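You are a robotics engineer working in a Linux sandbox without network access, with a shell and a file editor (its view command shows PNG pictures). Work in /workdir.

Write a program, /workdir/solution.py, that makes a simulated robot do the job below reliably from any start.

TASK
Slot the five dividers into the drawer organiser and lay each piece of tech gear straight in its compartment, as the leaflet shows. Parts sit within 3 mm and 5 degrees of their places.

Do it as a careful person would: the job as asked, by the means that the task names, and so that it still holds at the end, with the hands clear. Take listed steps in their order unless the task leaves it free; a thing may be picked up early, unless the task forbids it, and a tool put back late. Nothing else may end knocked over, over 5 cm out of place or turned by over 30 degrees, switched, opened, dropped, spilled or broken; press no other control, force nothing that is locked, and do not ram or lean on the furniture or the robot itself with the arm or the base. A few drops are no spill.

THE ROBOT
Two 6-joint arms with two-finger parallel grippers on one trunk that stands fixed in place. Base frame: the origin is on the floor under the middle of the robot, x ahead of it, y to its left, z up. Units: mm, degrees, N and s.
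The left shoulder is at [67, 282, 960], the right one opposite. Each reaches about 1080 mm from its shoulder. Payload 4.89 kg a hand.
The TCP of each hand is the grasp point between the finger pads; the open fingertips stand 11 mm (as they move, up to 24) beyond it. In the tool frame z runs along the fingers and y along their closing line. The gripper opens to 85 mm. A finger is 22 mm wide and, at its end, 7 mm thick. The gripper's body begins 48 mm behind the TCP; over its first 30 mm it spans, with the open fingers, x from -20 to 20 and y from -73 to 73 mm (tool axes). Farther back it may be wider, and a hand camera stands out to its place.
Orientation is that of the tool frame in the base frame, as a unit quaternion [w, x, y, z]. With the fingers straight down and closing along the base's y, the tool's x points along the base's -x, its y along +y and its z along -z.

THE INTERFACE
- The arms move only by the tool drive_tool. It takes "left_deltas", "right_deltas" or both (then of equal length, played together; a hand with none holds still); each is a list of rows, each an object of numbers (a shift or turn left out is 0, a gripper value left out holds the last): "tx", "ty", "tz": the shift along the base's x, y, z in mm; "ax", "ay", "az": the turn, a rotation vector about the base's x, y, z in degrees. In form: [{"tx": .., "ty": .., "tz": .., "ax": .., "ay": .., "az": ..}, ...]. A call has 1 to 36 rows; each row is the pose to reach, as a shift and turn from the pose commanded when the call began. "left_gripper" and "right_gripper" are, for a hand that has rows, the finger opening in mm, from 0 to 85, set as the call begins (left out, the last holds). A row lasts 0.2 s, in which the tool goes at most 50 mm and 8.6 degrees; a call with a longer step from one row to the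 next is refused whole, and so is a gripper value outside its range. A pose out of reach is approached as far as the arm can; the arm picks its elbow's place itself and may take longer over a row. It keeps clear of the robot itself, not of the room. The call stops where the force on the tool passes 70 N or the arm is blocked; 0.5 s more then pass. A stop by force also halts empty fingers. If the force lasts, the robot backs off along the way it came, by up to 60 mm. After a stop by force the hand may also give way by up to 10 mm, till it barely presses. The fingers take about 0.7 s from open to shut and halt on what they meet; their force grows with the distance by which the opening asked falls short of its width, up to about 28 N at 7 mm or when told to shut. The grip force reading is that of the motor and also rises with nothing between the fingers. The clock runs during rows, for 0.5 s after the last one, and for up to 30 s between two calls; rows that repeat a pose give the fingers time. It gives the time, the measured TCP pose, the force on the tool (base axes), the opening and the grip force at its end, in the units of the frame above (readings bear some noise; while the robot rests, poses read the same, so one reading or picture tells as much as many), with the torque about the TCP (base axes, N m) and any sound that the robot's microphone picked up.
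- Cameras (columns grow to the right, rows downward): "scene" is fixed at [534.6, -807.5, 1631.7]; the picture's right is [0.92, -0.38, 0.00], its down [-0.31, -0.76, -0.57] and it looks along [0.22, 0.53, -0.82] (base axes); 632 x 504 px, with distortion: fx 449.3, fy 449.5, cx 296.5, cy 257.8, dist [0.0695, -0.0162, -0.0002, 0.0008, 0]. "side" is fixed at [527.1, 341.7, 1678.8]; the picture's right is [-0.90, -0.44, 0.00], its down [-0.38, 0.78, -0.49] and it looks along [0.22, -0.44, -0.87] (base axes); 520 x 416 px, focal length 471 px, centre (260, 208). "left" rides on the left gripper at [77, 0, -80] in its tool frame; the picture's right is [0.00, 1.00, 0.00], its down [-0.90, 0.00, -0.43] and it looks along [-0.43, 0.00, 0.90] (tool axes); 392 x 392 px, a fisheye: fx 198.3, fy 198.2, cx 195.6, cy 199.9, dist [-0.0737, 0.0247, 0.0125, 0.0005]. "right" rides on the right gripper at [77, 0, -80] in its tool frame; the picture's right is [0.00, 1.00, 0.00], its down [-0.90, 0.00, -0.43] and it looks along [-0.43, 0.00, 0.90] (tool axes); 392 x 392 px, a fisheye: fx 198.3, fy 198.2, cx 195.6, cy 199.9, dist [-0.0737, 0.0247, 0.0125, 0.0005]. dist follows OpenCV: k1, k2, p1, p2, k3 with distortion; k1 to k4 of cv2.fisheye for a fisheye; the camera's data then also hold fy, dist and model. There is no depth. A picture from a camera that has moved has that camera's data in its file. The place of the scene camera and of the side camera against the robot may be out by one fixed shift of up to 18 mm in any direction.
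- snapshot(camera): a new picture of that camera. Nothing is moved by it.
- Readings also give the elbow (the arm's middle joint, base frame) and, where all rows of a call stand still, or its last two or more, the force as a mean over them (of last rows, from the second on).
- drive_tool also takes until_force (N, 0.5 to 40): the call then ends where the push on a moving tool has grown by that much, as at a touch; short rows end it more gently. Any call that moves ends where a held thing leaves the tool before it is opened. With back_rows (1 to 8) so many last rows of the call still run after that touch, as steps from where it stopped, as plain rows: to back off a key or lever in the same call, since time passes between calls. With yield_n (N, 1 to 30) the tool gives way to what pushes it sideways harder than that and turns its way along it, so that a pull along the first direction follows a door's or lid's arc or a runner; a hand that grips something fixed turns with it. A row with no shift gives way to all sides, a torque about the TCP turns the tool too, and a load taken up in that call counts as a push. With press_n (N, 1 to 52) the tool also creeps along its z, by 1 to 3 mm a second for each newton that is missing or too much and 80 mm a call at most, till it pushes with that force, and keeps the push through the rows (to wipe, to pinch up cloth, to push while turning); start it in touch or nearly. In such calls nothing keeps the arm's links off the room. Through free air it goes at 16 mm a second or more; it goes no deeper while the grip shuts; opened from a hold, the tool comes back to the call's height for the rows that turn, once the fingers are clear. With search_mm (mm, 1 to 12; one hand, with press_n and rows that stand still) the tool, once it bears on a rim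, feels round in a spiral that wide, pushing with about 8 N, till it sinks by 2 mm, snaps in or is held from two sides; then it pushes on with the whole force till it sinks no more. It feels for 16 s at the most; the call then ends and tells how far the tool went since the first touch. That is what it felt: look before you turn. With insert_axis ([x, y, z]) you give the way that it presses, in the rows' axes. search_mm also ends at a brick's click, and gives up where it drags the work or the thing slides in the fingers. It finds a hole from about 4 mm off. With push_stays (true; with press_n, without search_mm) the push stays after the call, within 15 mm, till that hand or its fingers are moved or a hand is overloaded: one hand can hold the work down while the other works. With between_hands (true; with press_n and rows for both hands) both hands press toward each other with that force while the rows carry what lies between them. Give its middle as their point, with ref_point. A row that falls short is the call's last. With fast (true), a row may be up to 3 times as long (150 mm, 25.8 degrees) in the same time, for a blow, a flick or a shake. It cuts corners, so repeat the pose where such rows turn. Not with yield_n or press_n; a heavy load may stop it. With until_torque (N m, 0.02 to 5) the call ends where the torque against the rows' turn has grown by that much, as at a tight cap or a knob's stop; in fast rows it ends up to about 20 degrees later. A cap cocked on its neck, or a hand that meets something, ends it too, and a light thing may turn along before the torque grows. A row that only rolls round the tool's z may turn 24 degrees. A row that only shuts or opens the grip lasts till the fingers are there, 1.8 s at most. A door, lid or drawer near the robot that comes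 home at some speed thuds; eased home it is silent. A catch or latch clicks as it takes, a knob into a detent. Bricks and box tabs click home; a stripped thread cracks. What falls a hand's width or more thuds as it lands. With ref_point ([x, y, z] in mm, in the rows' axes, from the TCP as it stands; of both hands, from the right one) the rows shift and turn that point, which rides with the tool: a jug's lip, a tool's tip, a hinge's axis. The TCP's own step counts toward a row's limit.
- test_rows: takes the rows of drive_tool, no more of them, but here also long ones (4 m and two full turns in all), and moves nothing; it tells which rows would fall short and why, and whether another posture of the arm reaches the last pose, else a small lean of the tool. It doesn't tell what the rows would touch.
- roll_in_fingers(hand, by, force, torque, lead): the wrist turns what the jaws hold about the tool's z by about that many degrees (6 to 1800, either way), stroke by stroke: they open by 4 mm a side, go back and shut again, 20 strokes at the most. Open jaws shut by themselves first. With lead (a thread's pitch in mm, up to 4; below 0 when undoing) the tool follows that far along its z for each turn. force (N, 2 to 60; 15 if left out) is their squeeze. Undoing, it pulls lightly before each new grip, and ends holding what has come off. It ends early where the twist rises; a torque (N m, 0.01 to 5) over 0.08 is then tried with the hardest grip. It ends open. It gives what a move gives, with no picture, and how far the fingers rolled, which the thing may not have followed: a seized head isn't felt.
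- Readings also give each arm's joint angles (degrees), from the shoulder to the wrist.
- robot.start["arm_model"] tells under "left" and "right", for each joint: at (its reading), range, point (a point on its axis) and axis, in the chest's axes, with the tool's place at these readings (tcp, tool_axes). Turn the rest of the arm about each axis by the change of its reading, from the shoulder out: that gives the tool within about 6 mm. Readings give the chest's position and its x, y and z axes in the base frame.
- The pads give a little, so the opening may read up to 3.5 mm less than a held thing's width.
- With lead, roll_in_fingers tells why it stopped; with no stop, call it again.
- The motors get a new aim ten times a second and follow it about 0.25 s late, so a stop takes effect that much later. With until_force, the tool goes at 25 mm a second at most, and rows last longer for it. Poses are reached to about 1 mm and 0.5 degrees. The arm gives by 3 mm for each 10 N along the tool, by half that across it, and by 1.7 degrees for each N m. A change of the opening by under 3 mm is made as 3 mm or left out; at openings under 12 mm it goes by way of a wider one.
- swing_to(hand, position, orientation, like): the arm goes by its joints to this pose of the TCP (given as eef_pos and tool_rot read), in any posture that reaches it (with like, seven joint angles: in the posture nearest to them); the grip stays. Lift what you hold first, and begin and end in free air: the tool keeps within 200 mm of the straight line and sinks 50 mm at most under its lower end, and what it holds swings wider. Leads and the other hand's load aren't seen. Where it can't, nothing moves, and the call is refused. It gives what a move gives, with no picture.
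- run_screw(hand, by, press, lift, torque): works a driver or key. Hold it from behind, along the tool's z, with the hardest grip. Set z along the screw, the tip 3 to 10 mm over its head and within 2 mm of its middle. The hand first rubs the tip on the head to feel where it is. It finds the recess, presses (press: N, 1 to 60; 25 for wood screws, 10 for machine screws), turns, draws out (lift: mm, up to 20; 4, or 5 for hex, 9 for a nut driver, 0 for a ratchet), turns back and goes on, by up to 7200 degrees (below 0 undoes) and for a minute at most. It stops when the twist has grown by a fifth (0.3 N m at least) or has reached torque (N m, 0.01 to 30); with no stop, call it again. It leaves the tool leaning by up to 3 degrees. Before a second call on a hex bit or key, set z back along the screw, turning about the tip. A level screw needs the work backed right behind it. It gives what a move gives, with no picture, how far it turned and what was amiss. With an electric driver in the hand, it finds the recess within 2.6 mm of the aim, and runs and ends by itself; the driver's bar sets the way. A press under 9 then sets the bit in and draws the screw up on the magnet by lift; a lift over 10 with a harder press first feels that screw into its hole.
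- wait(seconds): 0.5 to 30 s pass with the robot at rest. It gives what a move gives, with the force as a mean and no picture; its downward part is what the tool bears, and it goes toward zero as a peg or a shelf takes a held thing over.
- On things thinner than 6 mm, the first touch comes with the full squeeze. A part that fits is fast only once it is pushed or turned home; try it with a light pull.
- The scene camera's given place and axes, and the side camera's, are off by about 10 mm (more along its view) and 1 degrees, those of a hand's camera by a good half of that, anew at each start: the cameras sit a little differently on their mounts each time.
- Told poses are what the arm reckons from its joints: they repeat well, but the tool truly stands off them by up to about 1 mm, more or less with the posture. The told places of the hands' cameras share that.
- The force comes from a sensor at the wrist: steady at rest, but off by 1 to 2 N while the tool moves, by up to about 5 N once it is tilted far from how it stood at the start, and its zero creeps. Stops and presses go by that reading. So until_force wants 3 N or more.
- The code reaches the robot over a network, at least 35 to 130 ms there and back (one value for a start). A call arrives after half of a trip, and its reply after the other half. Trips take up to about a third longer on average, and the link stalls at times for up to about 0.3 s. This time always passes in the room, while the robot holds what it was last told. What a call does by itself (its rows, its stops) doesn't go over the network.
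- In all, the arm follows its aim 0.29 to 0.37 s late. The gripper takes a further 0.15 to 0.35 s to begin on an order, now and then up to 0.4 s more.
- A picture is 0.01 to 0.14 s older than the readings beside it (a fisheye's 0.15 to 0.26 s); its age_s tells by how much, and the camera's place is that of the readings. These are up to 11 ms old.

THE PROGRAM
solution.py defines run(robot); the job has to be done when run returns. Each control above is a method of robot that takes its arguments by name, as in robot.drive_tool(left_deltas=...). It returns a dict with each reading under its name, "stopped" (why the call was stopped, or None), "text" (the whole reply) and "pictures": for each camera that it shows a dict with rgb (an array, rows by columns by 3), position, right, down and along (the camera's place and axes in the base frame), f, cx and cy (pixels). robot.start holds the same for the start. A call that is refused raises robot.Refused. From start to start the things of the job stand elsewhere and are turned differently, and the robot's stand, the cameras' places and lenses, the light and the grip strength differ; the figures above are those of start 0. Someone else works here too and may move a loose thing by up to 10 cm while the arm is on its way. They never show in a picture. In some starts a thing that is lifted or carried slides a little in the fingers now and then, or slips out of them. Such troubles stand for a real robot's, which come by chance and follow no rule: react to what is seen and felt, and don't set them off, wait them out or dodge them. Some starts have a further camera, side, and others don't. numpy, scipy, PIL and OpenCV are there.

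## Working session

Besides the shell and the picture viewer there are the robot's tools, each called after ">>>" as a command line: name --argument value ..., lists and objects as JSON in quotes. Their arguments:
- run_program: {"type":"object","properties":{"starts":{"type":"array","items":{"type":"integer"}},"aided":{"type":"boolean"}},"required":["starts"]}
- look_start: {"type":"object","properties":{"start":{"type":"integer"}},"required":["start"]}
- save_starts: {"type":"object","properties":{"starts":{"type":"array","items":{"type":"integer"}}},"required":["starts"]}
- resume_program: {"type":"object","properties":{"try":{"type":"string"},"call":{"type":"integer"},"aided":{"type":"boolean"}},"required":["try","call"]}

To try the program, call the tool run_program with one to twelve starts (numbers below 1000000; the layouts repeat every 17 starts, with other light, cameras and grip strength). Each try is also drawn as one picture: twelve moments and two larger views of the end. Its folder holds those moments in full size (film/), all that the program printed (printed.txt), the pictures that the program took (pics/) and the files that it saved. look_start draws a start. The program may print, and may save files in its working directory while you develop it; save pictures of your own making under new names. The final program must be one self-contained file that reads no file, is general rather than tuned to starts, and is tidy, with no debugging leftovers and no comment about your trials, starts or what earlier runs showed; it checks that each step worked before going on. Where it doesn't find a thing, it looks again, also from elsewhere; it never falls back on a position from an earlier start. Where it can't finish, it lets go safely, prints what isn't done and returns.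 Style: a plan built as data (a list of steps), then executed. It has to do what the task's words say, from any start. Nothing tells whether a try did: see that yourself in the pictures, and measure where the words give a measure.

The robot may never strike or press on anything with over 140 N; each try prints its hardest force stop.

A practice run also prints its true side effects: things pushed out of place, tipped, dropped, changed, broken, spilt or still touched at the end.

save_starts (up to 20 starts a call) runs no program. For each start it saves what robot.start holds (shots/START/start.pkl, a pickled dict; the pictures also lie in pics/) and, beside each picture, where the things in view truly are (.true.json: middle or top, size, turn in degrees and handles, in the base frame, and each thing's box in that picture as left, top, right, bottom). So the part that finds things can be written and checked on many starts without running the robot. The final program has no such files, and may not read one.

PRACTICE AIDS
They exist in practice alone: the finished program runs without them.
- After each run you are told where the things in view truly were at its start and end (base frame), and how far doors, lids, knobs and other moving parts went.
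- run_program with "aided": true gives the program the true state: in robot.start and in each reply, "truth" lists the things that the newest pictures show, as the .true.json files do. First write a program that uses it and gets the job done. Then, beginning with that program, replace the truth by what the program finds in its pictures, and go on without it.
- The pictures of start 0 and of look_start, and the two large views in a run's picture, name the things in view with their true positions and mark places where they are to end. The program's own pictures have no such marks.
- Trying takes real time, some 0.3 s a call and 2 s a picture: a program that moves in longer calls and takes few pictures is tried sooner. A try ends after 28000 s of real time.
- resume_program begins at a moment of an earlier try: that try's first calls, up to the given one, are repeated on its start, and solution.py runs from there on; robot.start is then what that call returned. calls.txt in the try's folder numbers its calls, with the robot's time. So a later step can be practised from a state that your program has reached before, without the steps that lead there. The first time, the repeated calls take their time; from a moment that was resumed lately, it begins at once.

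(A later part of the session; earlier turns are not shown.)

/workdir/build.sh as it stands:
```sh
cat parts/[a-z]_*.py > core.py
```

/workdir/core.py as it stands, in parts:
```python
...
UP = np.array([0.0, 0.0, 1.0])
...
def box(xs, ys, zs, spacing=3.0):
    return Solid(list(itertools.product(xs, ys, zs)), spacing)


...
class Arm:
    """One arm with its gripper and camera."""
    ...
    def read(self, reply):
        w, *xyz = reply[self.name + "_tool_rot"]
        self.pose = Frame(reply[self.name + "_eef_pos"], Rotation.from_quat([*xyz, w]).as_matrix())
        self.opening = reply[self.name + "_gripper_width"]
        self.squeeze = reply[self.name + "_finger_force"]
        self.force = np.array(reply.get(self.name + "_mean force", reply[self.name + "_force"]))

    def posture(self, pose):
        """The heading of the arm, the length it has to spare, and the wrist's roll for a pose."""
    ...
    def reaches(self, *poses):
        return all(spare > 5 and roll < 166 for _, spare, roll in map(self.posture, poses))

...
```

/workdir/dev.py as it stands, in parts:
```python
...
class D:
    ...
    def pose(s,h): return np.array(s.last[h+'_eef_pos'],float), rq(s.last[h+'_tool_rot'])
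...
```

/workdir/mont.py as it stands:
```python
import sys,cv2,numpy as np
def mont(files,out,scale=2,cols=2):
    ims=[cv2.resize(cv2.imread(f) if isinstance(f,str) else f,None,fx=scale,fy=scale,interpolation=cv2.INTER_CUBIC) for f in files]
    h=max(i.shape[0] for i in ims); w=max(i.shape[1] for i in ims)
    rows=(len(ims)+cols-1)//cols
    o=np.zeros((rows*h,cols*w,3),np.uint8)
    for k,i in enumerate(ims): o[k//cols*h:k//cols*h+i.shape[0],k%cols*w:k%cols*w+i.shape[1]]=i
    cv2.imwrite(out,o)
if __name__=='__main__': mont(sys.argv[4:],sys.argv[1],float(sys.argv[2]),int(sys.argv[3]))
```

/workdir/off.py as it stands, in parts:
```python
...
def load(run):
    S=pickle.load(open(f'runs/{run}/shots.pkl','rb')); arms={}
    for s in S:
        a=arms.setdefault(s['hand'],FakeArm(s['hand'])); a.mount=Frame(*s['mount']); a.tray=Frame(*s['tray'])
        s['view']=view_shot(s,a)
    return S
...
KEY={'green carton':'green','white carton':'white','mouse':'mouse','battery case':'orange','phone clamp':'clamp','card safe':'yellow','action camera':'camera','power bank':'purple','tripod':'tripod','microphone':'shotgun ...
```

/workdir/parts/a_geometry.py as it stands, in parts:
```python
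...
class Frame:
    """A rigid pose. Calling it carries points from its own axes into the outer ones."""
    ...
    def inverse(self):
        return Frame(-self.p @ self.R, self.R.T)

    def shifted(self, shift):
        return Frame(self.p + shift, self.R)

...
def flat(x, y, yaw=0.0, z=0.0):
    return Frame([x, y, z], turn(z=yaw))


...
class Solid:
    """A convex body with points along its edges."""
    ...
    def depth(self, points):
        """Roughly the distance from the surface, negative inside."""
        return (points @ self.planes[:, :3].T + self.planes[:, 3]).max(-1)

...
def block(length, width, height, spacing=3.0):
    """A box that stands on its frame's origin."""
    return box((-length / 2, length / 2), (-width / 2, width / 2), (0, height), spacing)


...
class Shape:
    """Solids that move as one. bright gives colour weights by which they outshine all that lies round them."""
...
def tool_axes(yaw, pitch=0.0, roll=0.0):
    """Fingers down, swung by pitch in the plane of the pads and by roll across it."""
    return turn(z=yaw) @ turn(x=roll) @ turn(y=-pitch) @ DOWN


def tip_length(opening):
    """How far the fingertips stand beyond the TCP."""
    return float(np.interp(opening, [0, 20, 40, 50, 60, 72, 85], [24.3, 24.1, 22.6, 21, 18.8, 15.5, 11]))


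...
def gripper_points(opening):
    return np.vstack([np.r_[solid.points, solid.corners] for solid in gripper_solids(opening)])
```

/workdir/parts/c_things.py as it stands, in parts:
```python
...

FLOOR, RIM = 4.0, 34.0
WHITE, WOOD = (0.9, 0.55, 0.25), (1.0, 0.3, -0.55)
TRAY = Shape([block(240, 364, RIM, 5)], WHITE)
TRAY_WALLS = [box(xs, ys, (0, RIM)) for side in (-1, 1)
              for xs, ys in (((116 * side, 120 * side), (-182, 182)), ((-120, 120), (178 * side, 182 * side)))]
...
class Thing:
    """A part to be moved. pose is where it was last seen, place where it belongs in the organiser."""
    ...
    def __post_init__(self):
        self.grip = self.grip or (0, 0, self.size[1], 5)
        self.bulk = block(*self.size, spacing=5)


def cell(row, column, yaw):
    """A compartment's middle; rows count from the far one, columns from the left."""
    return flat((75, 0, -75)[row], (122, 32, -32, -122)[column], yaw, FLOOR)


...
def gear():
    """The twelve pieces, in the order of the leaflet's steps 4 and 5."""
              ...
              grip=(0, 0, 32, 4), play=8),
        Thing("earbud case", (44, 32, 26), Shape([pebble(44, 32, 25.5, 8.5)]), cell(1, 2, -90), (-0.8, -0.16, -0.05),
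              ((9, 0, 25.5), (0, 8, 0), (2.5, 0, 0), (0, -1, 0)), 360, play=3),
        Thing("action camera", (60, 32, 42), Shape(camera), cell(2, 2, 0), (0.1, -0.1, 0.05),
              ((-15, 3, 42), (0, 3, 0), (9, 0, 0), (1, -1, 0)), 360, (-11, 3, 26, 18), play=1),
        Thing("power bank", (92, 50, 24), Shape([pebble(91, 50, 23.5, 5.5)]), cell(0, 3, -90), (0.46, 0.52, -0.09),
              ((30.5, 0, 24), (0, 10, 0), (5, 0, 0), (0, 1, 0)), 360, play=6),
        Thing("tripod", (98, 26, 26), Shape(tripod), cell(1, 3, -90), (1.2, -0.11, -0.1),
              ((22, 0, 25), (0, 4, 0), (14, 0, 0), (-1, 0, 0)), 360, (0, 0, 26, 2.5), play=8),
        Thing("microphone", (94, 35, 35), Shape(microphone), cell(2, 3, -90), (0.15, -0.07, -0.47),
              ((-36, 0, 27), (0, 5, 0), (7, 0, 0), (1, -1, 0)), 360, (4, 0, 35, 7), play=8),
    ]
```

View /workdir/v/a.png

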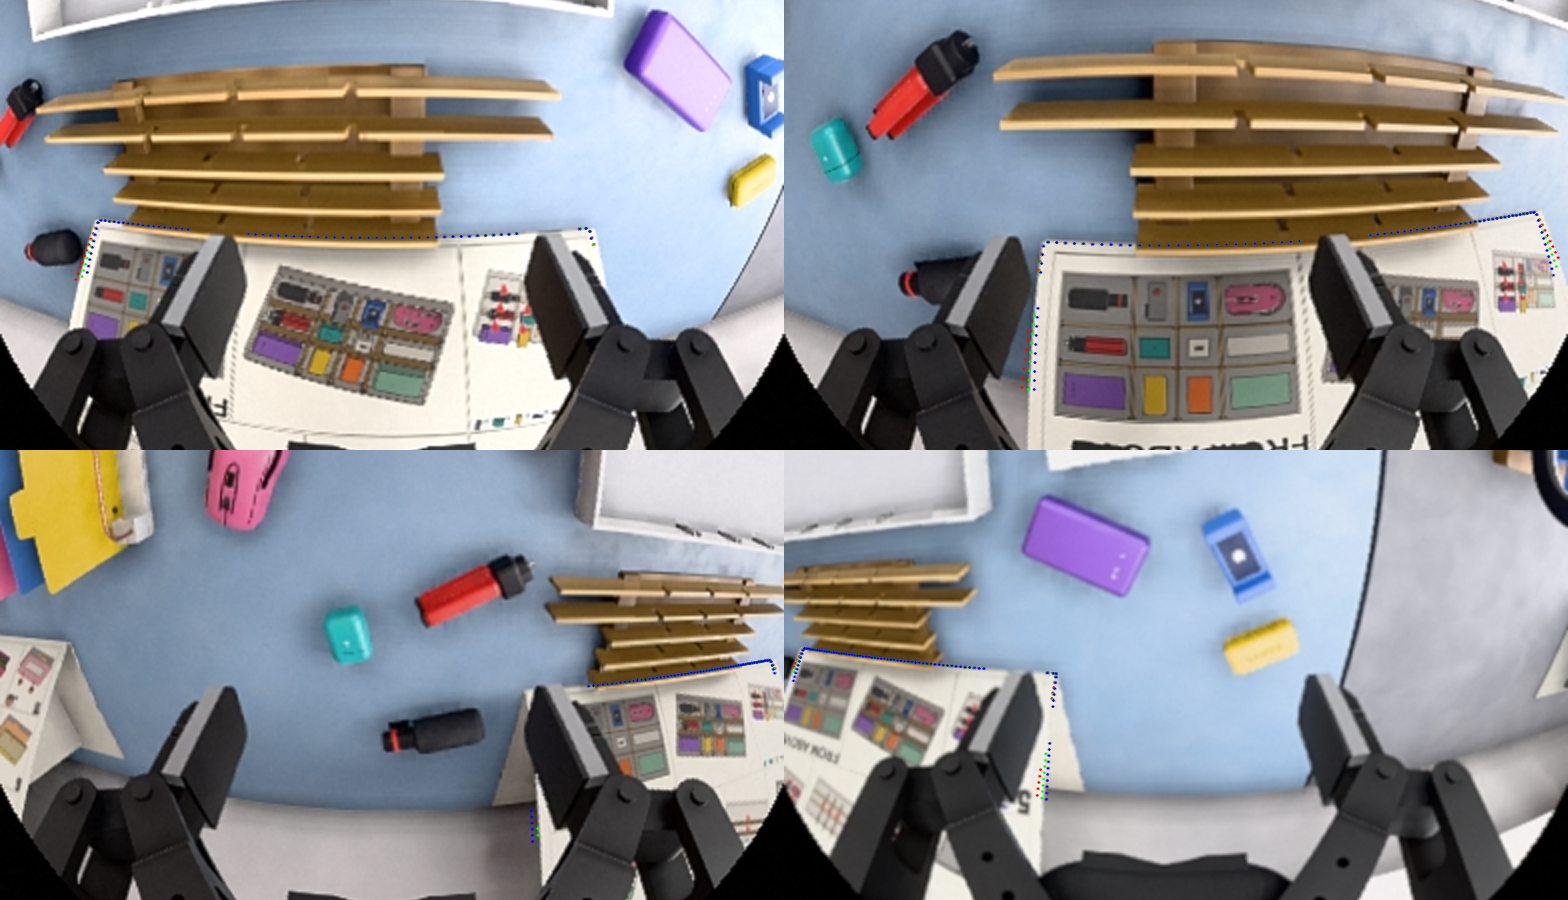

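```bash
cd /workdir
python3 - <<'E'
s=open('parts/c_things.py').read()
s=s.replace('''        self.bulk = block(*self.size, spacing=5)
''','''        self.bulk = block(*self.size, spacing=5)
        self.body = self.shape.solids if self.tint else [self.bulk]
''')
s=s.replace('''def cell(''','''def top_strips(length, notches, y=0):
    """A divider's top face, between its notches."""
    ends = [-length / 2, *(x + side for x in notches for side in (-4.3, 4.3)), length / 2]
    return [box(xs, (y - 2, y + 2), (27.95, 28), 2.5) for xs in zip(ends[::2], ends[1::2])]


def dividers():
    """The five dividers, in the order of the leaflet and of the rack."""
    return [Thing(f"{kind} divider {number}", (length, 4, 28), Shape(top_strips(length, notches), WOOD), place,
                  grip=(0, 0, 4, 8), play=72)
            for kind, length, notches, places in (
                ("long", 354, NOTCHES, [flat(x, 0, -90, FLOOR) for x in (-32, 32)]),
                ("short", 230, (), [flat(0, y, 0, FLOOR) for y in NOTCHES[::-1]]))
            for number, place in enumerate(places, 1)]


RACK_PITCH = 24
RACK = Shape([strip for k, length in enumerate((354, 354, 230, 230, 230))
              for strip in top_strips(length, NOTCHES if k < 2 else (), RACK_PITCH * k)], WOOD)
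RACK_PARTS = [box(xs, (-15, 111), (-4, top)) for xs, top in (((-102, -82), 16), ((-102, 102), 0), ((82, 102), 16))]
LEAFLET = Shape([Solid([(x + t, y, z) for x, z in ((0, 0), (148, 257)) for t in (0, 1) for y in (-210, 210)], 6)], WHITE)
LEAFLET_STAND = Solid([(x, y, z) for x, z in ((0, 0), (148, 257), (180, 0)) for y in (-210, 210)], 50)


def cell(''')
s=s.replace("FLOOR, RIM = 4.0, 34.0","FLOOR, RIM = 4.0, 34.0\nNOTCHES = (-64.4, 0, 64.4)")
s=s.replace("360, (0, 0, 26, 2.5), play=8)","360, (6, 0, 26, 2.5), play=6)")
open('parts/c_things.py','w').write(s)
E
cat > parts/f_grasps.py <<'E'

# ---------------------------------------------------------------- choosing a grasp

@dataclass
class Grasp:
    """take and hold are the tool's pose in the thing's frame: as the fingers close, and once it is lifted."""
    arm: Arm
    take: Frame
    hold: Frame
    width: float
    opening: float
    cost: float


def clearance(points, obstacles):
    """The least gap, up to 15 mm, between the points and a list of (solid, frame)."""
    least = 15.0
    for solid, frame in obstacles:
        local = frame.inverse()(points)
        near = ((local > solid.corners.min(0) - least) & (local < solid.corners.max(0) + least)).all(1)
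        if near.any():
            least = min(least, solid.depth(local[near]).min())
    return least


def hand_clearance(tool, opening, obstacles):
    return clearance(tool(gripper_points(round(opening))), obstacles)


def tool_on(grip, yaw, pitch, roll):
    """The tool's pose in a thing's frame with the pads on the grip and no fingertip below its height."""
    x, y, width, height = grip
    axes = tool_axes(yaw, pitch, roll)
    tip = tip_length(width)
    pads = Frame([x, y, 0], axes) @ Frame([0, 0, 11 - tip])
    corners = pads([(a, b * (width / 2 + 5), tip) for a in (-11, 11) for b in (-1, 1)])
    return pads.shifted((height - corners[:, 2].min()) * UP)


def grasp_options(thing):
    """(cost, grip, yaw, pitch, roll) of every way to take the thing, the plainest first."""
    x, y, width, height = thing.grip
    length = thing.size[0]
    ways = [(abs(shift) * 1.5, (x + shift * thing.play, y, width, height), yaw)
            for shift in (np.linspace(-1, 1, 9 if thing.play > 30 else 3) if thing.play else [0]) for yaw in (0, 180)]
    if length < 70:
        ways += [(4 * (length > width), (0, y, length, height), yaw) for yaw in (90, -90)]
    return sorted((cost + (pitch / 22) ** 2 + abs(pitch) / 40 + abs(roll) / 2.5, grip, yaw, pitch, roll)
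                  for cost, grip, yaw in ways for pitch in range(-40, 41, 10) for roll in range(-18, 19, 3))


def best_grasp(arm, thing, goal, obstacles, fences):
    """The best grasp with which the arm can take the thing and set it down at the goal, or None.

    The hand must keep clear of the obstacles, and should of the fences.
    """
    def crowding(gap):
        return max(0, 5 - gap) ** 2 / 6 if gap > 0.2 else np.inf

    best = None
    own = [(solid, thing.pose) for solid in thing.body]
    goals = [goal @ flat(0, 0, yaw) for yaw in range(0, 360, thing.period)]
    for cost, grip, yaw, pitch, roll in grasp_options(thing):
        if best and cost > best[0].cost:
            break
        take, hold, width = tool_on(grip, yaw, pitch, roll), tool_on(grip, yaw, pitch, 0), grip[2]
        tool = thing.pose @ take
        ends = [end for end in goals if arm.reaches(tool, tool.shifted(35 * UP), end @ hold, (end @ hold).shifted(45 * UP))]
        if not ends:
            continue
        start_cost, opening = min(
            (crowding(hand_clearance(tool, opening, obstacles + own)), -opening)
            for opening in np.minimum(width + np.array([7, 10, 14]) + abs(roll) / 4, 85))
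        points = tool(gripper_points(round(-opening)))
        start_cost += max(0, -clearance(points, fences)) / 15
        for end in ends if start_cost < np.inf else ():
            rolls = arm.posture(tool)[2] + arm.posture(end @ hold)[2]
            total = cost + start_cost + rolls / 600 + crowding(hand_clearance(end @ hold, width + 3, obstacles)) / 3
            if total < (best[0].cost if best else np.inf):
                best = Grasp(arm, take, hold, width, -opening, total), end
    return best

E
git mv parts/f_job.py parts/g_job.py 2>/dev/null || mv parts/f_job.py parts/g_job.py; sh build.sh
cat > t9.py <<'E'
from off import *
import sys
def truth_world(k):
    T={}
    for f in glob.glob(f'shots/{k}/pics/*.true.json'):
        for t in json.load(open(f))['things']: T[t['name'],tuple(t['centre'])]=t
    return list(T.values())
for k in map(int,sys.argv[1:]):
    class R: start=pickle.load(open(f'shots/{k}/start.pkl','rb'))
    arms=[Arm(R,'right'),Arm(R,'left')]; W=truth_world(k); G=gear(); Dv=dividers()
    t=[t for t in W if 'organiser' in t['name']][0]; tray=flat(*t['centre'][:2],t['yaw']+90,740)
    for d,t in zip(Dv,sorted([t for t in W if 'divider' in t['name']],key=lambda t:t['centre'][0])): d.pose=flat(*t['centre'][:2],t['yaw'],744)
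    rack=Dv[0].pose
    for g in G:
        c=[t for t in W if g.name in KEY and KEY[g.name] in t['name']]
        if c: g.pose=flat(*c[0]['centre'][:2],c[0]['yaw'],740)@flat(3*(g.name=='tripod'),0)
    out=[]; t0=time.time()
    for th in Dv+G:
        if th.pose is None: th.pose=tray@th.place; continue
        obs=[(s,tray) for s in TRAY_WALLS]+[(s,rack) for s in RACK_PARTS]+[(o.bulk,o.pose) for o in Dv+G if o is not th and o.pose is not None]
        c=[b for b in (best_grasp(a,th,tray@th.place,obs,[]) for a in (arms if th.tint else arms[:1])) if b]
        def show(g):
            z=g.take.R[:,2]; y=g.take.R[:,1]; roll=np.degrees(np.arcsin(y[2])); pitch=np.degrees(np.arcsin(g.hold.R[2,0]))
            return f"{g.arm.name[0]}{g.cost:.1f}"+(f" p{pitch:.0f}" if abs(pitch)>1 else '')+(f" r{roll:.0f}" if abs(roll)>1 else '')+(f" s{g.take.p[0]:.0f}" if not th.tint and abs(g.take.p[0])>8 else '')
        if c:
            g=min(c,key=lambda b:b[0].cost)[0]
            if g.cost>1.5: out.append(th.name[:7]+th.name[-1]*(not th.tint)+':'+show(g))
        else:
            b=best_grasp(arms[1 if th.pose.p[1]>tray.p[1] else 0],th,tray@flat(-40,270),[o for o in obs if np.linalg.norm(o[1].p-tray([-40,270,0]))>130],[])
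            out.append(th.name[:7]+':RELAY '+(show(b[0]) if b else 'NONE'))
        th.pose=tray@th.place
    print(k,round(time.time()-t0),'|'.join(out),flush=True)
E
(python3 t9.py 0 1 2 3 4 5 6 7 8 > v/f1.txt 2>&1 & python3 t9.py 9 10 11 12 13 14 15 16 > v/f2.txt 2>&1; wait); cat v/f1.txt v/f2.txt
```

```text
0 2 short d3:r3.0 p-10 r-6|card sa:l5.8 p-30 r-6|tripod:r5.5 p10 r12
1 1 phone c:l5.6 r-12|card sa:r3.2 p-20 r3|action :r7.6 p10 r15
2 2 short d3:r2.7 p20 r3|phone c:l5.7 p-20 r9|card sa:r2.0 p-20|action :r9.5 p-10 r18
3 1 short d3:r3.0 p-10 r-6
4 1 short d2:r2.7 p-20 s59|short d3:r5.0 p-20 r-6 s59|power b:r2.9 p-30
5 1 short d3:r3.0 p-10 r-6|card sa:r1.9 p-20|power b:r14.8 p-40 r-18
6 2 short d3:r2.5 r-6|card sa:l3.4 p-30|action :r5.4 p-20 r3|power b:RELAY l0.5 p-10
7 1 action :r2.3 p10|power b:r10.4 p30 r18
8 1 short d3:r3.0 p-10 r-6|card sa:l4.9 p-30|power b:RELAY l0.0
9 1 short d2:r2.7 p20 s59|short d3:r4.9 r-9 s54|power b:l3.0 p-30
10 1 short d2:r1.6 p-20|short d3:r3.8 p-20 r-3 s59|power b:l4.4 p-30|microph:r1.5 p-20
11 2 short d3:r2.5 r-3 s54|phone c:l7.2 p10 r-15|action :r2.1 r-3|power b:l1.6 p-20
12 1 short d3:r2.5 r-6|card sa:l3.3 p-30|power b:r3.2 p10 r6
13 1 short d2:r1.6 p-20|short d3:r2.6 p-20 s59|action :r4.5 p20|power b:r6.5 p-30 r9
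14 1 short d3:r2.5 r-6|card sa:l3.4 p-30|microph:r6.4 p-20 r12
15 1 short d3:r2.9 p10 r3 s56|power b:RELAY l0.3
16 1 short d3:r2.6 r-6|card sa:l3.3 p-30|action :r7.8 p-10 r-15|power b:r4.4 p10 r9
```

```bash
cd /workdir && ls -la . parts && cat build.sh
```

```text
.:
total 192
drwxr-xr-x  9 agent agent  4096 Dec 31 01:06 .
drwxr-xr-x 22 root  root   4096 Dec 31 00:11 ..
drwxr-xr-x  2 agent agent  4096 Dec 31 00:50 __pycache__
-rw-r--r--  1 agent agent    31 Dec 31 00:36 build.sh
-rw-r--r--  1 agent agent   784 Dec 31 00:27 cam.py
-rw-r--r--  1 agent agent  1171 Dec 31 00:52 collect.py
-rw-r--r--  1 agent agent  1171 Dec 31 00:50 collect1.py
-rw-r--r--  1 agent agent 42969 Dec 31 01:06 core.py
-rw-r--r--  1 agent agent  1632 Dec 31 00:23 dev.py
-rw-r--r--  1 agent agent  4588 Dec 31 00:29 edg.py
-rw-r--r--  1 agent agent  4258 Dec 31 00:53 fitdim.py
-rw-r--r--  1 agent agent  1251 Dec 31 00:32 grip.py
-rw-r--r--  1 agent agent   947 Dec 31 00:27 leaf.py
-rw-r--r--  1 agent agent  1109 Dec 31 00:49 leaf2.py
-rw-r--r--  1 agent agent  1441 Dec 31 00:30 meas.py
-rw-r--r--  1 agent agent   549 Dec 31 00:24 mont.py
-rw-r--r--  1 agent agent  2337 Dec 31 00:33 obst.py
-rw-r--r--  1 agent agent  2620 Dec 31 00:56 off.py
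drwxr-xr-x  2 agent agent  4096 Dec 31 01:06 parts
drwxr-xr-x  2 agent agent  4096 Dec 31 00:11 pics
drwxr-xr-x 19 agent agent  4096 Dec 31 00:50 runs
drwxr-xr-x 19 agent agent  4096 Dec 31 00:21 shots
-rw-r--r--  1 agent agent    65 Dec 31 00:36 solution.py
drwxr-xr-x  3 agent agent  4096 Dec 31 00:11 start0
-rw-r--r--  1 agent agent   826 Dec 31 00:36 t1.py
-rw-r--r--  1 agent agent   389 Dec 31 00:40 t2.py
-rw-r--r--  1 agent agent  1152 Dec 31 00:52 t3.py
-rw-r--r--  1 agent agent  1737 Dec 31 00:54 t4.py
-rw-r--r--  1 agent agent  1241 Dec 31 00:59 t5.py
-rw-r--r--  1 agent agent   177 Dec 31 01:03 t6.py
-rw-r--r--  1 agent agent  1645 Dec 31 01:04 t7.py
-rw-r--r--  1 agent agent   464 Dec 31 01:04 t8.py
-rw-r--r--  1 agent agent  2039 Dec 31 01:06 t9.py
drwxr-xr-x  2 agent agent  4096 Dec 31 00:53 v

parts:
total 60
drwxr-xr-x 2 agent agent  4096 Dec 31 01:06 .
drwxr-xr-x 9 agent agent  4096 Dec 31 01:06 ..
-rw-r--r-- 1 agent agent  7641 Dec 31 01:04 a_geometry.py
-rw-r--r-- 1 agent agent 10553 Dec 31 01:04 b_vision.py
-rw-r--r-- 1 agent agent  6940 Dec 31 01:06 c_things.py
-rw-r--r-- 1 agent agent  5838 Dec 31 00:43 d_arm.py
-rw-r--r-- 1 agent agent  5852 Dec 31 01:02 e_finding.py
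-rw-r--r-- 1 agent agent  3628 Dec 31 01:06 f_grasps.py
-rw-r--r-- 1 agent agent  2517 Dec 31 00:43 g_job.py
cat parts/[a-z]_*.py > core.py
```

```bash
cd /workdir && cat parts/a_geometry.py parts/b_vision.py
```

```text
"""Slots five dividers into a drawer organiser and lays twelve pieces of gear in it.

Every thing is found by fitting the edges of its known shape to pictures from the hand
cameras, which are first calibrated on the organiser's rim. Units: mm, degrees, N.
"""
import itertools
from dataclasses import dataclass
from functools import cached_property, lru_cache

import cv2
import numpy as np
from scipy.optimize import least_squares
from scipy.spatial import ConvexHull
from scipy.spatial.transform import Rotation

TABLE = 740.0
UP = np.array([0.0, 0.0, 1.0])


class Trouble(Exception):
    """A step can't be finished."""


# ---------------------------------------------------------------- frames and shapes

def turn(x=0.0, y=0.0, z=0.0):
    """The rotation matrix of a rotation vector in degrees."""
    return cv2.Rodrigues(np.radians(np.array([x, y, z], float)))[0]


def rotvec(matrix):
    return Rotation.from_matrix(matrix).as_rotvec(degrees=True)


def wrap(angle, period=360.0):
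    return (angle + period / 2) % period - period / 2


def unit(vectors):
    return vectors / (np.linalg.norm(vectors, axis=-1, keepdims=True) + 1e-12)


class Frame:
    """A rigid pose. Calling it carries points from its own axes into the outer ones."""

    def __init__(self, p=(0, 0, 0), R=np.eye(3)):
        self.p = np.array(p, float)
        self.R = R

    def __call__(self, points):
        return np.asarray(points, float) @ self.R.T + self.p

    def __matmul__(self, inner):
        return Frame(self(inner.p), self.R @ inner.R)

    def inverse(self):
        return Frame(-self.p @ self.R, self.R.T)

    def shifted(self, shift):
        return Frame(self.p + shift, self.R)

    def at_height(self, z):
        return Frame([*self.p[:2], z], self.R)

    @property
    def yaw(self):
        return np.degrees(np.arctan2(self.R[1, 0], self.R[0, 0]))


def flat(x, y, yaw=0.0, z=0.0):
    return Frame([x, y, z], turn(z=yaw))


def nudge(six):
    return Frame(six[:3], turn(*six[3:]))


class Solid:
    """A convex body with points along its edges."""

    def __init__(self, corners, spacing=3.0):
        self.corners = np.array(corners, float)
        hull = ConvexHull(self.corners)
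        self.planes = np.unique(hull.equations.round(6), axis=0)
        points, tangents, faces, lengths = [], [], [], []
        for face, (triangle, neighbours) in enumerate(zip(hull.simplices, hull.neighbors)):
            for k, other in enumerate(neighbours):
                pair = hull.equations[[face, other]]
                if other < face or pair[0, :3] @ pair[1, :3] > 0.99999:
                    continue
                a, b = self.corners[np.delete(triangle, k)]
                length = np.linalg.norm(b - a)
                count = int(np.ceil(length / spacing))
                points += [a + (b - a) * (i + 0.5) / count for i in range(count)]
                tangents += [(b - a) / length] * count
                faces += [pair] * count
                lengths += [length / count] * count
        self.points, self.tangents = np.array(points), np.array(tangents)
        self.faces, self.lengths = np.array(faces), np.array(lengths)
        self.sharp = (self.faces[:, 0, :3] * self.faces[:, 1, :3]).sum(1) < 0.3

    def depth(self, points):
        """Roughly the distance from the surface, negative inside."""
        return (points @ self.planes[:, :3].T + self.planes[:, 3]).max(-1)

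    def span(self, eye, points, margin=0.0):
        """Where the rays from the eye (0) through the points (1) enter and leave the body."""
        height = self.planes[:, :3] @ eye + self.planes[:, 3] - margin
        rate = (points - eye) @ self.planes[:, :3].T
        cut = -height / np.where(np.abs(rate) < 1e-9, 1e-9, rate)
        return np.where(rate <= -1e-9, cut, 0).max(-1), np.where(rate > -1e-9, cut, 9).min(-1)

    def hides(self, eye, points, margin=0.0):
        enter, leave = self.span(eye, points, margin)
        return (enter < leave) & (enter < 1)


def box(xs, ys, zs, spacing=3.0):
    return Solid(list(itertools.product(xs, ys, zs)), spacing)


def block(length, width, height, spacing=3.0):
    """A box that stands on its frame's origin."""
    return box((-length / 2, length / 2), (-width / 2, width / 2), (0, height), spacing)


def rounded(xs, ys, zs, radius):
    """A box with rounded edges."""
    low, high = np.transpose([xs, ys, zs])
    ways = unit(np.array([w for w in itertools.product((0, 1, 2), repeat=3) if 2 in w], float))
    return Solid([np.where(side, high - radius + radius * way, low + radius - radius * way)
                  for side in itertools.product((0, 1), repeat=3) for way in ways])


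def lathe(profile, y, z):
    """A round body along x; the profile lists (x, radius)."""
    angles = np.radians(np.arange(0, 360, 15))
    return Solid([(x, y + r * np.cos(a), z + r * np.sin(a)) for x, r in profile for a in angles])


@dataclass(eq=False)
class Shape:
    """Solids that move as one. bright gives colour weights by which they outshine all that lies round them."""
    solids: list
    bright: tuple = None
    inner_edges: bool = False

    def edges(self, eye):
        """The edge points that show from the eye, their tangents, outward ways and lengths."""
        found = []
        for solid in self.solids:
            facing = solid.faces[:, :, :3] @ eye + solid.faces[:, :, 3] > 0
            keep = facing[:, 0] != facing[:, 1]
            if not self.bright:
                keep |= facing.all(1) & solid.sharp
            points = solid.points[keep]
            shows = np.ones(len(points), bool)
            for other in self.solids:
                if other is not solid:
                    enter, leave = other.span(eye, points, 0.2)
                    shows &= (enter > leave) | (self.inner_edges & (enter > 1))
            outward = solid.faces[keep][:, :, :3].sum(1)
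            found.append(np.c_[points, solid.tangents[keep], outward, solid.lengths[keep]][shows])
        found = np.vstack(found)
        return found[:, :3], found[:, 3:6], found[:, 6:9], found[:, 9]


# ---------------------------------------------------------------- the hand's own shape

DOWN = np.diag([-1.0, 1.0, -1.0])
CAMERA_IN_TOOL = Frame([77, 0, -80], np.array([[0, 1, 0], [-0.903, 0, -0.429], [-0.429, 0, 0.903]]).T)


def tool_axes(yaw, pitch=0.0, roll=0.0):
    """Fingers down, swung by pitch in the plane of the pads and by roll across it."""
    return turn(z=yaw) @ turn(x=roll) @ turn(y=-pitch) @ DOWN


def tip_length(opening):
    """How far the fingertips stand beyond the TCP."""
    return float(np.interp(opening, [0, 20, 40, 50, 60, 72, 85], [24.3, 24.1, 22.6, 21, 18.8, 15.5, 11]))


@lru_cache(maxsize=None)
def gripper_solids(opening):
    """Fingers, links, palm, wrist and the two housings at a whole-numbered opening."""
    inner, tip, knuckle = opening / 2, tip_length(opening), 63 + opening / 8.5
    finger = [(inner, tip), (inner + 7, tip), (inner + 10.5, tip - 7), (inner + 11, tip - 38), (inner, tip - 38)]
    links = [(inner, tip - 38), (inner + 25, tip - 40), (knuckle, -62), (knuckle, -90), (min(inner, 15), -90)]
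    solids = [Solid([(x, side * y, z) for x in (-half, half) for y, z in outline], spacing)
              for side in (-1, 1) for outline, half, spacing in ((finger, 11, 2.5), (links, 19, 8))]
    return solids + [box((-20, 20), (-27, 27), (-90, -48), 8), box((-58, 38), (-36, 36), (-290, -83), 15),
                     box((62, 101), (-16, 16), (-116, -82), 10)]


@lru_cache(maxsize=None)
def gripper_points(opening):
    return np.vstack([np.r_[solid.points, solid.corners] for solid in gripper_solids(opening)])


# ---------------------------------------------------------------- pictures and edge fitting

def lookup(image, pixels, mode=cv2.INTER_LINEAR):
    """The image's values at an array of (column, row) places."""
    places = np.asarray(pixels, np.float32).reshape(-1, 2)
    count = len(places)
    places = np.r_[places, np.zeros((1024 - count % 1024, 2), np.float32)].reshape(-1, 1024, 2)
    values = cv2.remap(image, places, None, mode, borderMode=cv2.BORDER_REPLICATE)
    return values.reshape(-1, *image.shape[2:])[:count].reshape(np.shape(pixels)[:-1] + image.shape[2:])


class View:
    """One picture from a hand's fisheye camera."""

    def __init__(self, picture, arm):
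        self.rgb = picture["rgb"].astype(np.float32)
        self.focal = np.array([picture["f"], picture["fy"]])
        self.centre = np.array([picture["cx"], picture["cy"]])
        self.bend = np.r_[np.array(picture["dist"])[::-1], 1]
        axes = np.array([picture["right"], picture["down"], picture["along"]]).T
        self.told = Frame(picture["position"], Rotation.from_matrix(axes).as_matrix())
        self.arm, self.tool, self.opening = arm, arm.pose, arm.opening
        self.kept_maps = {}

    @property
    def camera(self):
        return self.told @ self.arm.mount

    def project(self, points):
        """The pixels of points that are given in the camera's axes."""
        radius = np.hypot(points[..., 0], points[..., 1]) + 1e-9
        angle = np.arctan2(radius, points[..., 2])
        scale = angle * np.polyval(self.bend, np.minimum(angle, 1.4) ** 2) / radius
        return self.centre + self.focal * points[..., :2] * scale[..., None]

    def pixels(self, points):
        return self.project(self.camera.inverse()(points))

    def inside(self, pixels):
        limit = np.array(self.rgb.shape[1::-1]) - 5
        return ((pixels > 4) & (pixels < limit)).all(-1) & (np.linalg.norm(pixels - self.centre, axis=-1) < 200)

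    def shows(self, points, screens=()):
        """Which points lie in the picture, behind neither the gripper nor a (solid, frame) of screens."""
        shown = self.inside(self.pixels(points))
        fingers = [(solid, self.tool) for solid in gripper_solids(round(self.opening))[:5]]
        for margin, bodies in ((2.5, fingers), (1.5, screens)):
            for solid, frame in bodies:
                local = frame.inverse()
                shown &= ~solid.hides(local(self.camera.p), local(points), margin)
        return shown

    def edges(self, shape, in_camera, screens=()):
        """The shape's visible edge points, with their pixels, outward normals and lengths in pixels."""
        points, tangents, outward, lengths = shape.edges(in_camera.inverse().p)
        pixels = self.project(in_camera(points))
        along = self.project(in_camera(points + tangents)) - pixels
        normals = unit(along)[:, ::-1] * [1, -1]
        sides = ((self.project(in_camera(points + outward)) - pixels) * normals).sum(1)
        normals *= np.where(sides < 0, -1, 1)[:, None]
        keep = self.shows((self.camera @ in_camera)(points), screens)
        return points[keep], pixels[keep], normals[keep], (lengths * np.linalg.norm(along, axis=1))[keep]

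    def edge_maps(self, shape, slack):
        """For 16 outward ways, how clear an edge of the shape lies within slack of each pixel (0 to 1)."""
        slack = round(slack)
        if (shape.bright, slack) in self.kept_maps:
            return self.kept_maps[shape.bright, slack]
        smooth = cv2.GaussianBlur(self.rgb, (0, 0), 0.8)
        du, dv = (cv2.Sobel(smooth, cv2.CV_32F, *way, scale=1 / 8) for way in ((1, 0), (0, 1)))
        disc = cv2.getStructuringElement(cv2.MORPH_ELLIPSE, (2 * slack + 1,) * 2)
        inside = self.inside(np.stack(np.indices(du.shape[:2])[::-1], -1))
        maps = []
        for angle in np.radians(np.arange(16) * 22.5):
            c, s = np.float32([np.cos(angle), np.sin(angle)])
            sharpness = contrast(du * c + dv * s, shape) - np.linalg.norm(du * s - dv * c, axis=-1)
            clear = np.tanh(np.maximum(sharpness, 0) / (25 if shape.bright else 14)) * inside
            maps.append(cv2.GaussianBlur(cv2.dilate(clear, disc), (0, 0), 0.5 + 0.3 * slack))
        return self.kept_maps.setdefault((shape.bright, slack), np.array(maps))

    @cached_property
    def table_colour(self):
        spots = self.arm.tray([(x, y, 0) for x in range(-100, 300, 12) for y in range(-500, 500, 12) if abs(y) > 200])
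        remoteness = np.linalg.norm(spots - self.camera.p, axis=1) + 1000 * ~self.shows(spots)
        return np.median(lookup(self.rgb, self.pixels(spots[np.argsort(remoteness)[:500]])), axis=0)

    def tints(self, pixels):
        """The pixels' colours against the table's: red less green, blue less green, and lightness."""
        red, green, blue = np.moveaxis((lookup(self.rgb, pixels) + 10) / (self.table_colour + 10), -1, 0)
        mean = (red + green + blue) / 3
        return np.stack([(red - green) / mean, (blue - green) / mean, np.log(mean) / 2], -1)


def contrast(change, shape):
    """How much of an edge of this shape an outward change of colour is."""
    return -change @ np.float32(shape.bright) if shape.bright else np.linalg.norm(change, axis=-1)


def search(shape, views, guess, reach, step, yaws, lifts=(0,), screens=()):
    """The pose on a grid round the guess at which most of the shape's edges show."""
    xs, ys = (np.arange(-(r // step), r // step + 1) * step for r in np.broadcast_to(reach, 2))
    shifts = np.array(list(itertools.product(xs, ys, lifts)), float)
    scores = np.zeros((len(yaws), len(shifts)))
    for view in views:
        to_camera = view.camera.inverse()
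        maps = view.edge_maps(shape, 0.6 * step * view.focal[0] / np.linalg.norm(to_camera(guess.p)))
        for score, yaw in zip(scores, yaws):
            in_camera = to_camera @ guess @ flat(0, 0, yaw)
            points, _, normals, lengths = view.edges(shape, in_camera, screens)
            thin = slice(None, None, 1 + len(points) // 100)
            pixels = view.project(in_camera(points[thin]) + (shifts @ to_camera.R.T)[:, None])
            column, row = np.clip(pixels.round().astype(int), 0, maps.shape[1] - 1).transpose(2, 0, 1)
            way = (np.arctan2(normals[thin, 1], normals[thin, 0]) * 8 / np.pi).round().astype(int)
            score += maps[way, row, column] @ lengths[thin] / (lengths[thin].sum() + 20)
    row, column = np.unravel_index(scores.argmax(), scores.shape)
    return (guess @ flat(0, 0, yaws[row])).shifted(shifts[column])


def match_edges(view, shape, in_camera, reach, screens):
    """For each visible edge point, the sharpest edge of the picture within reach (pixels) of it."""
    points, pixels, normals, lengths = view.edges(shape, in_camera, screens)
    offsets = np.arange(-reach - 0.75, reach + 0.76, 0.25)
    sideways = np.array([-1.2, 0, 1.2])[:, None, None, None] * (normals[:, ::-1] * [1, -1])[:, None]
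    places = pixels[:, None] + offsets[:, None] * normals[:, None] + sideways
    colours = lookup(view.rgb, places, cv2.INTER_CUBIC).mean(0)
    sharpness, offsets = contrast(colours[:, 4:] - colours[:, :-4], shape), offsets[2:-2]
    before, middle, after = sharpness[:, :-2], sharpness[:, 1:-1], sharpness[:, 2:]
    peaks = middle * (middle >= before) * (middle > after) * np.exp(-0.5 * (offsets[1:-1] / reach) ** 2)
    best = np.arange(len(points)), peaks.argmax(1)
    between = (before - after)[best] / np.minimum(2 * (before - 2 * middle + after)[best], -1e-6)
    found = pixels + (offsets[1:-1][best[1]] + 0.25 * np.clip(between, -0.5, 0.5))[:, None] * normals
    trust = np.clip((middle[best] - 5) / 25, 0, 1) * (peaks[best] > 0)
    return points, found, normals, lengths, trust


def align(shape, views, in_cameras, spreads, reaches=(3, 2, 1.5, 1.5), screens=(), start=0):
    """Finds the numbers x for which the shape, at in_cameras(x), lies on the edges in the views.

    spreads tells how far each number may be from 0. Also gives the share of the visible
    outline that lies on an edge, and that outline's length in pixels.
    """
    x = np.zeros(len(spreads)) + start
    prior = np.diag(1 / np.square(spreads, dtype=float))
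    for reach in reaches:
        matches = [match_edges(view, shape, pose, reach, screens) for view, pose in zip(views, in_cameras(x))]
        lengths, trust = (np.concatenate([match[k] for match in matches]) for k in (3, 4))

        def misses(numbers):
            return np.concatenate([((view.project(pose(points)) - found) * normals).sum(1)
                                   for view, pose, (points, found, normals, _, _)
                                   in zip(views, in_cameras(numbers), matches)])

        miss = misses(x)
        slopes = np.stack([(misses(x + change) - miss) * 100 for change in np.eye(len(x)) / 100], 1)
        left = miss
        for _ in range(6):
            weights = lengths * trust / (1 + (left / (0.3 * reach)) ** 2) ** 2
            step = -np.linalg.solve(slopes.T * weights @ slopes + prior, slopes.T * weights @ miss + prior @ x)
            left = miss + slopes @ step
        x += step
    on_edge = (np.abs(left) < 0.9) & (trust > 0.1)
    return x, lengths @ on_edge / (lengths.sum() + 1e-9), lengths.sum()


def settle(shape, views, guess, reaches=(3, 2, 1.5, 1.5), screens=()):
    """The flat pose near the guess that fits the views best, and the share of edges that it explains."""
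    cameras = [view.camera.inverse() for view in views]
    x, share, length = align(shape, views, lambda x: [camera @ guess @ flat(*x) for camera in cameras],
                             (10, 10, 10), reaches, screens)
    return guess @ flat(*x), share * (length > 40)



def calibrate(shape, views, guess):
    """Finds where one hand's camera truly sits and where the shape stands, from views of all sides."""
    def in_cameras(x):
        return [(view.told @ nudge(x[:6])).inverse() @ guess @ flat(*x[6:]) for view in views]

    def misses(x):
        return np.r_[np.ravel([pose(corners) for pose in in_cameras(x)]) - np.ravel(seen), 4 * x / spreads]

    spreads, corners = np.array([8, 8, 14, 1, 1, 1, 30, 30, 5]), shape.solids[0].corners
    seen = [(view.camera.inverse() @ search(shape, [view], guess, 42, 6, (-3, 0, 3), range(-27, 28, 9)))(corners)
            for view in views]
    start = least_squares(misses, np.zeros(9), loss="soft_l1", f_scale=4).x
    x, share, _ = align(shape, views, in_cameras, spreads, (8, 6, 4, 3, 2, 1.5, 1.5), start=start)
    return nudge(x[:6]), guess @ flat(*x[6:]), share
```

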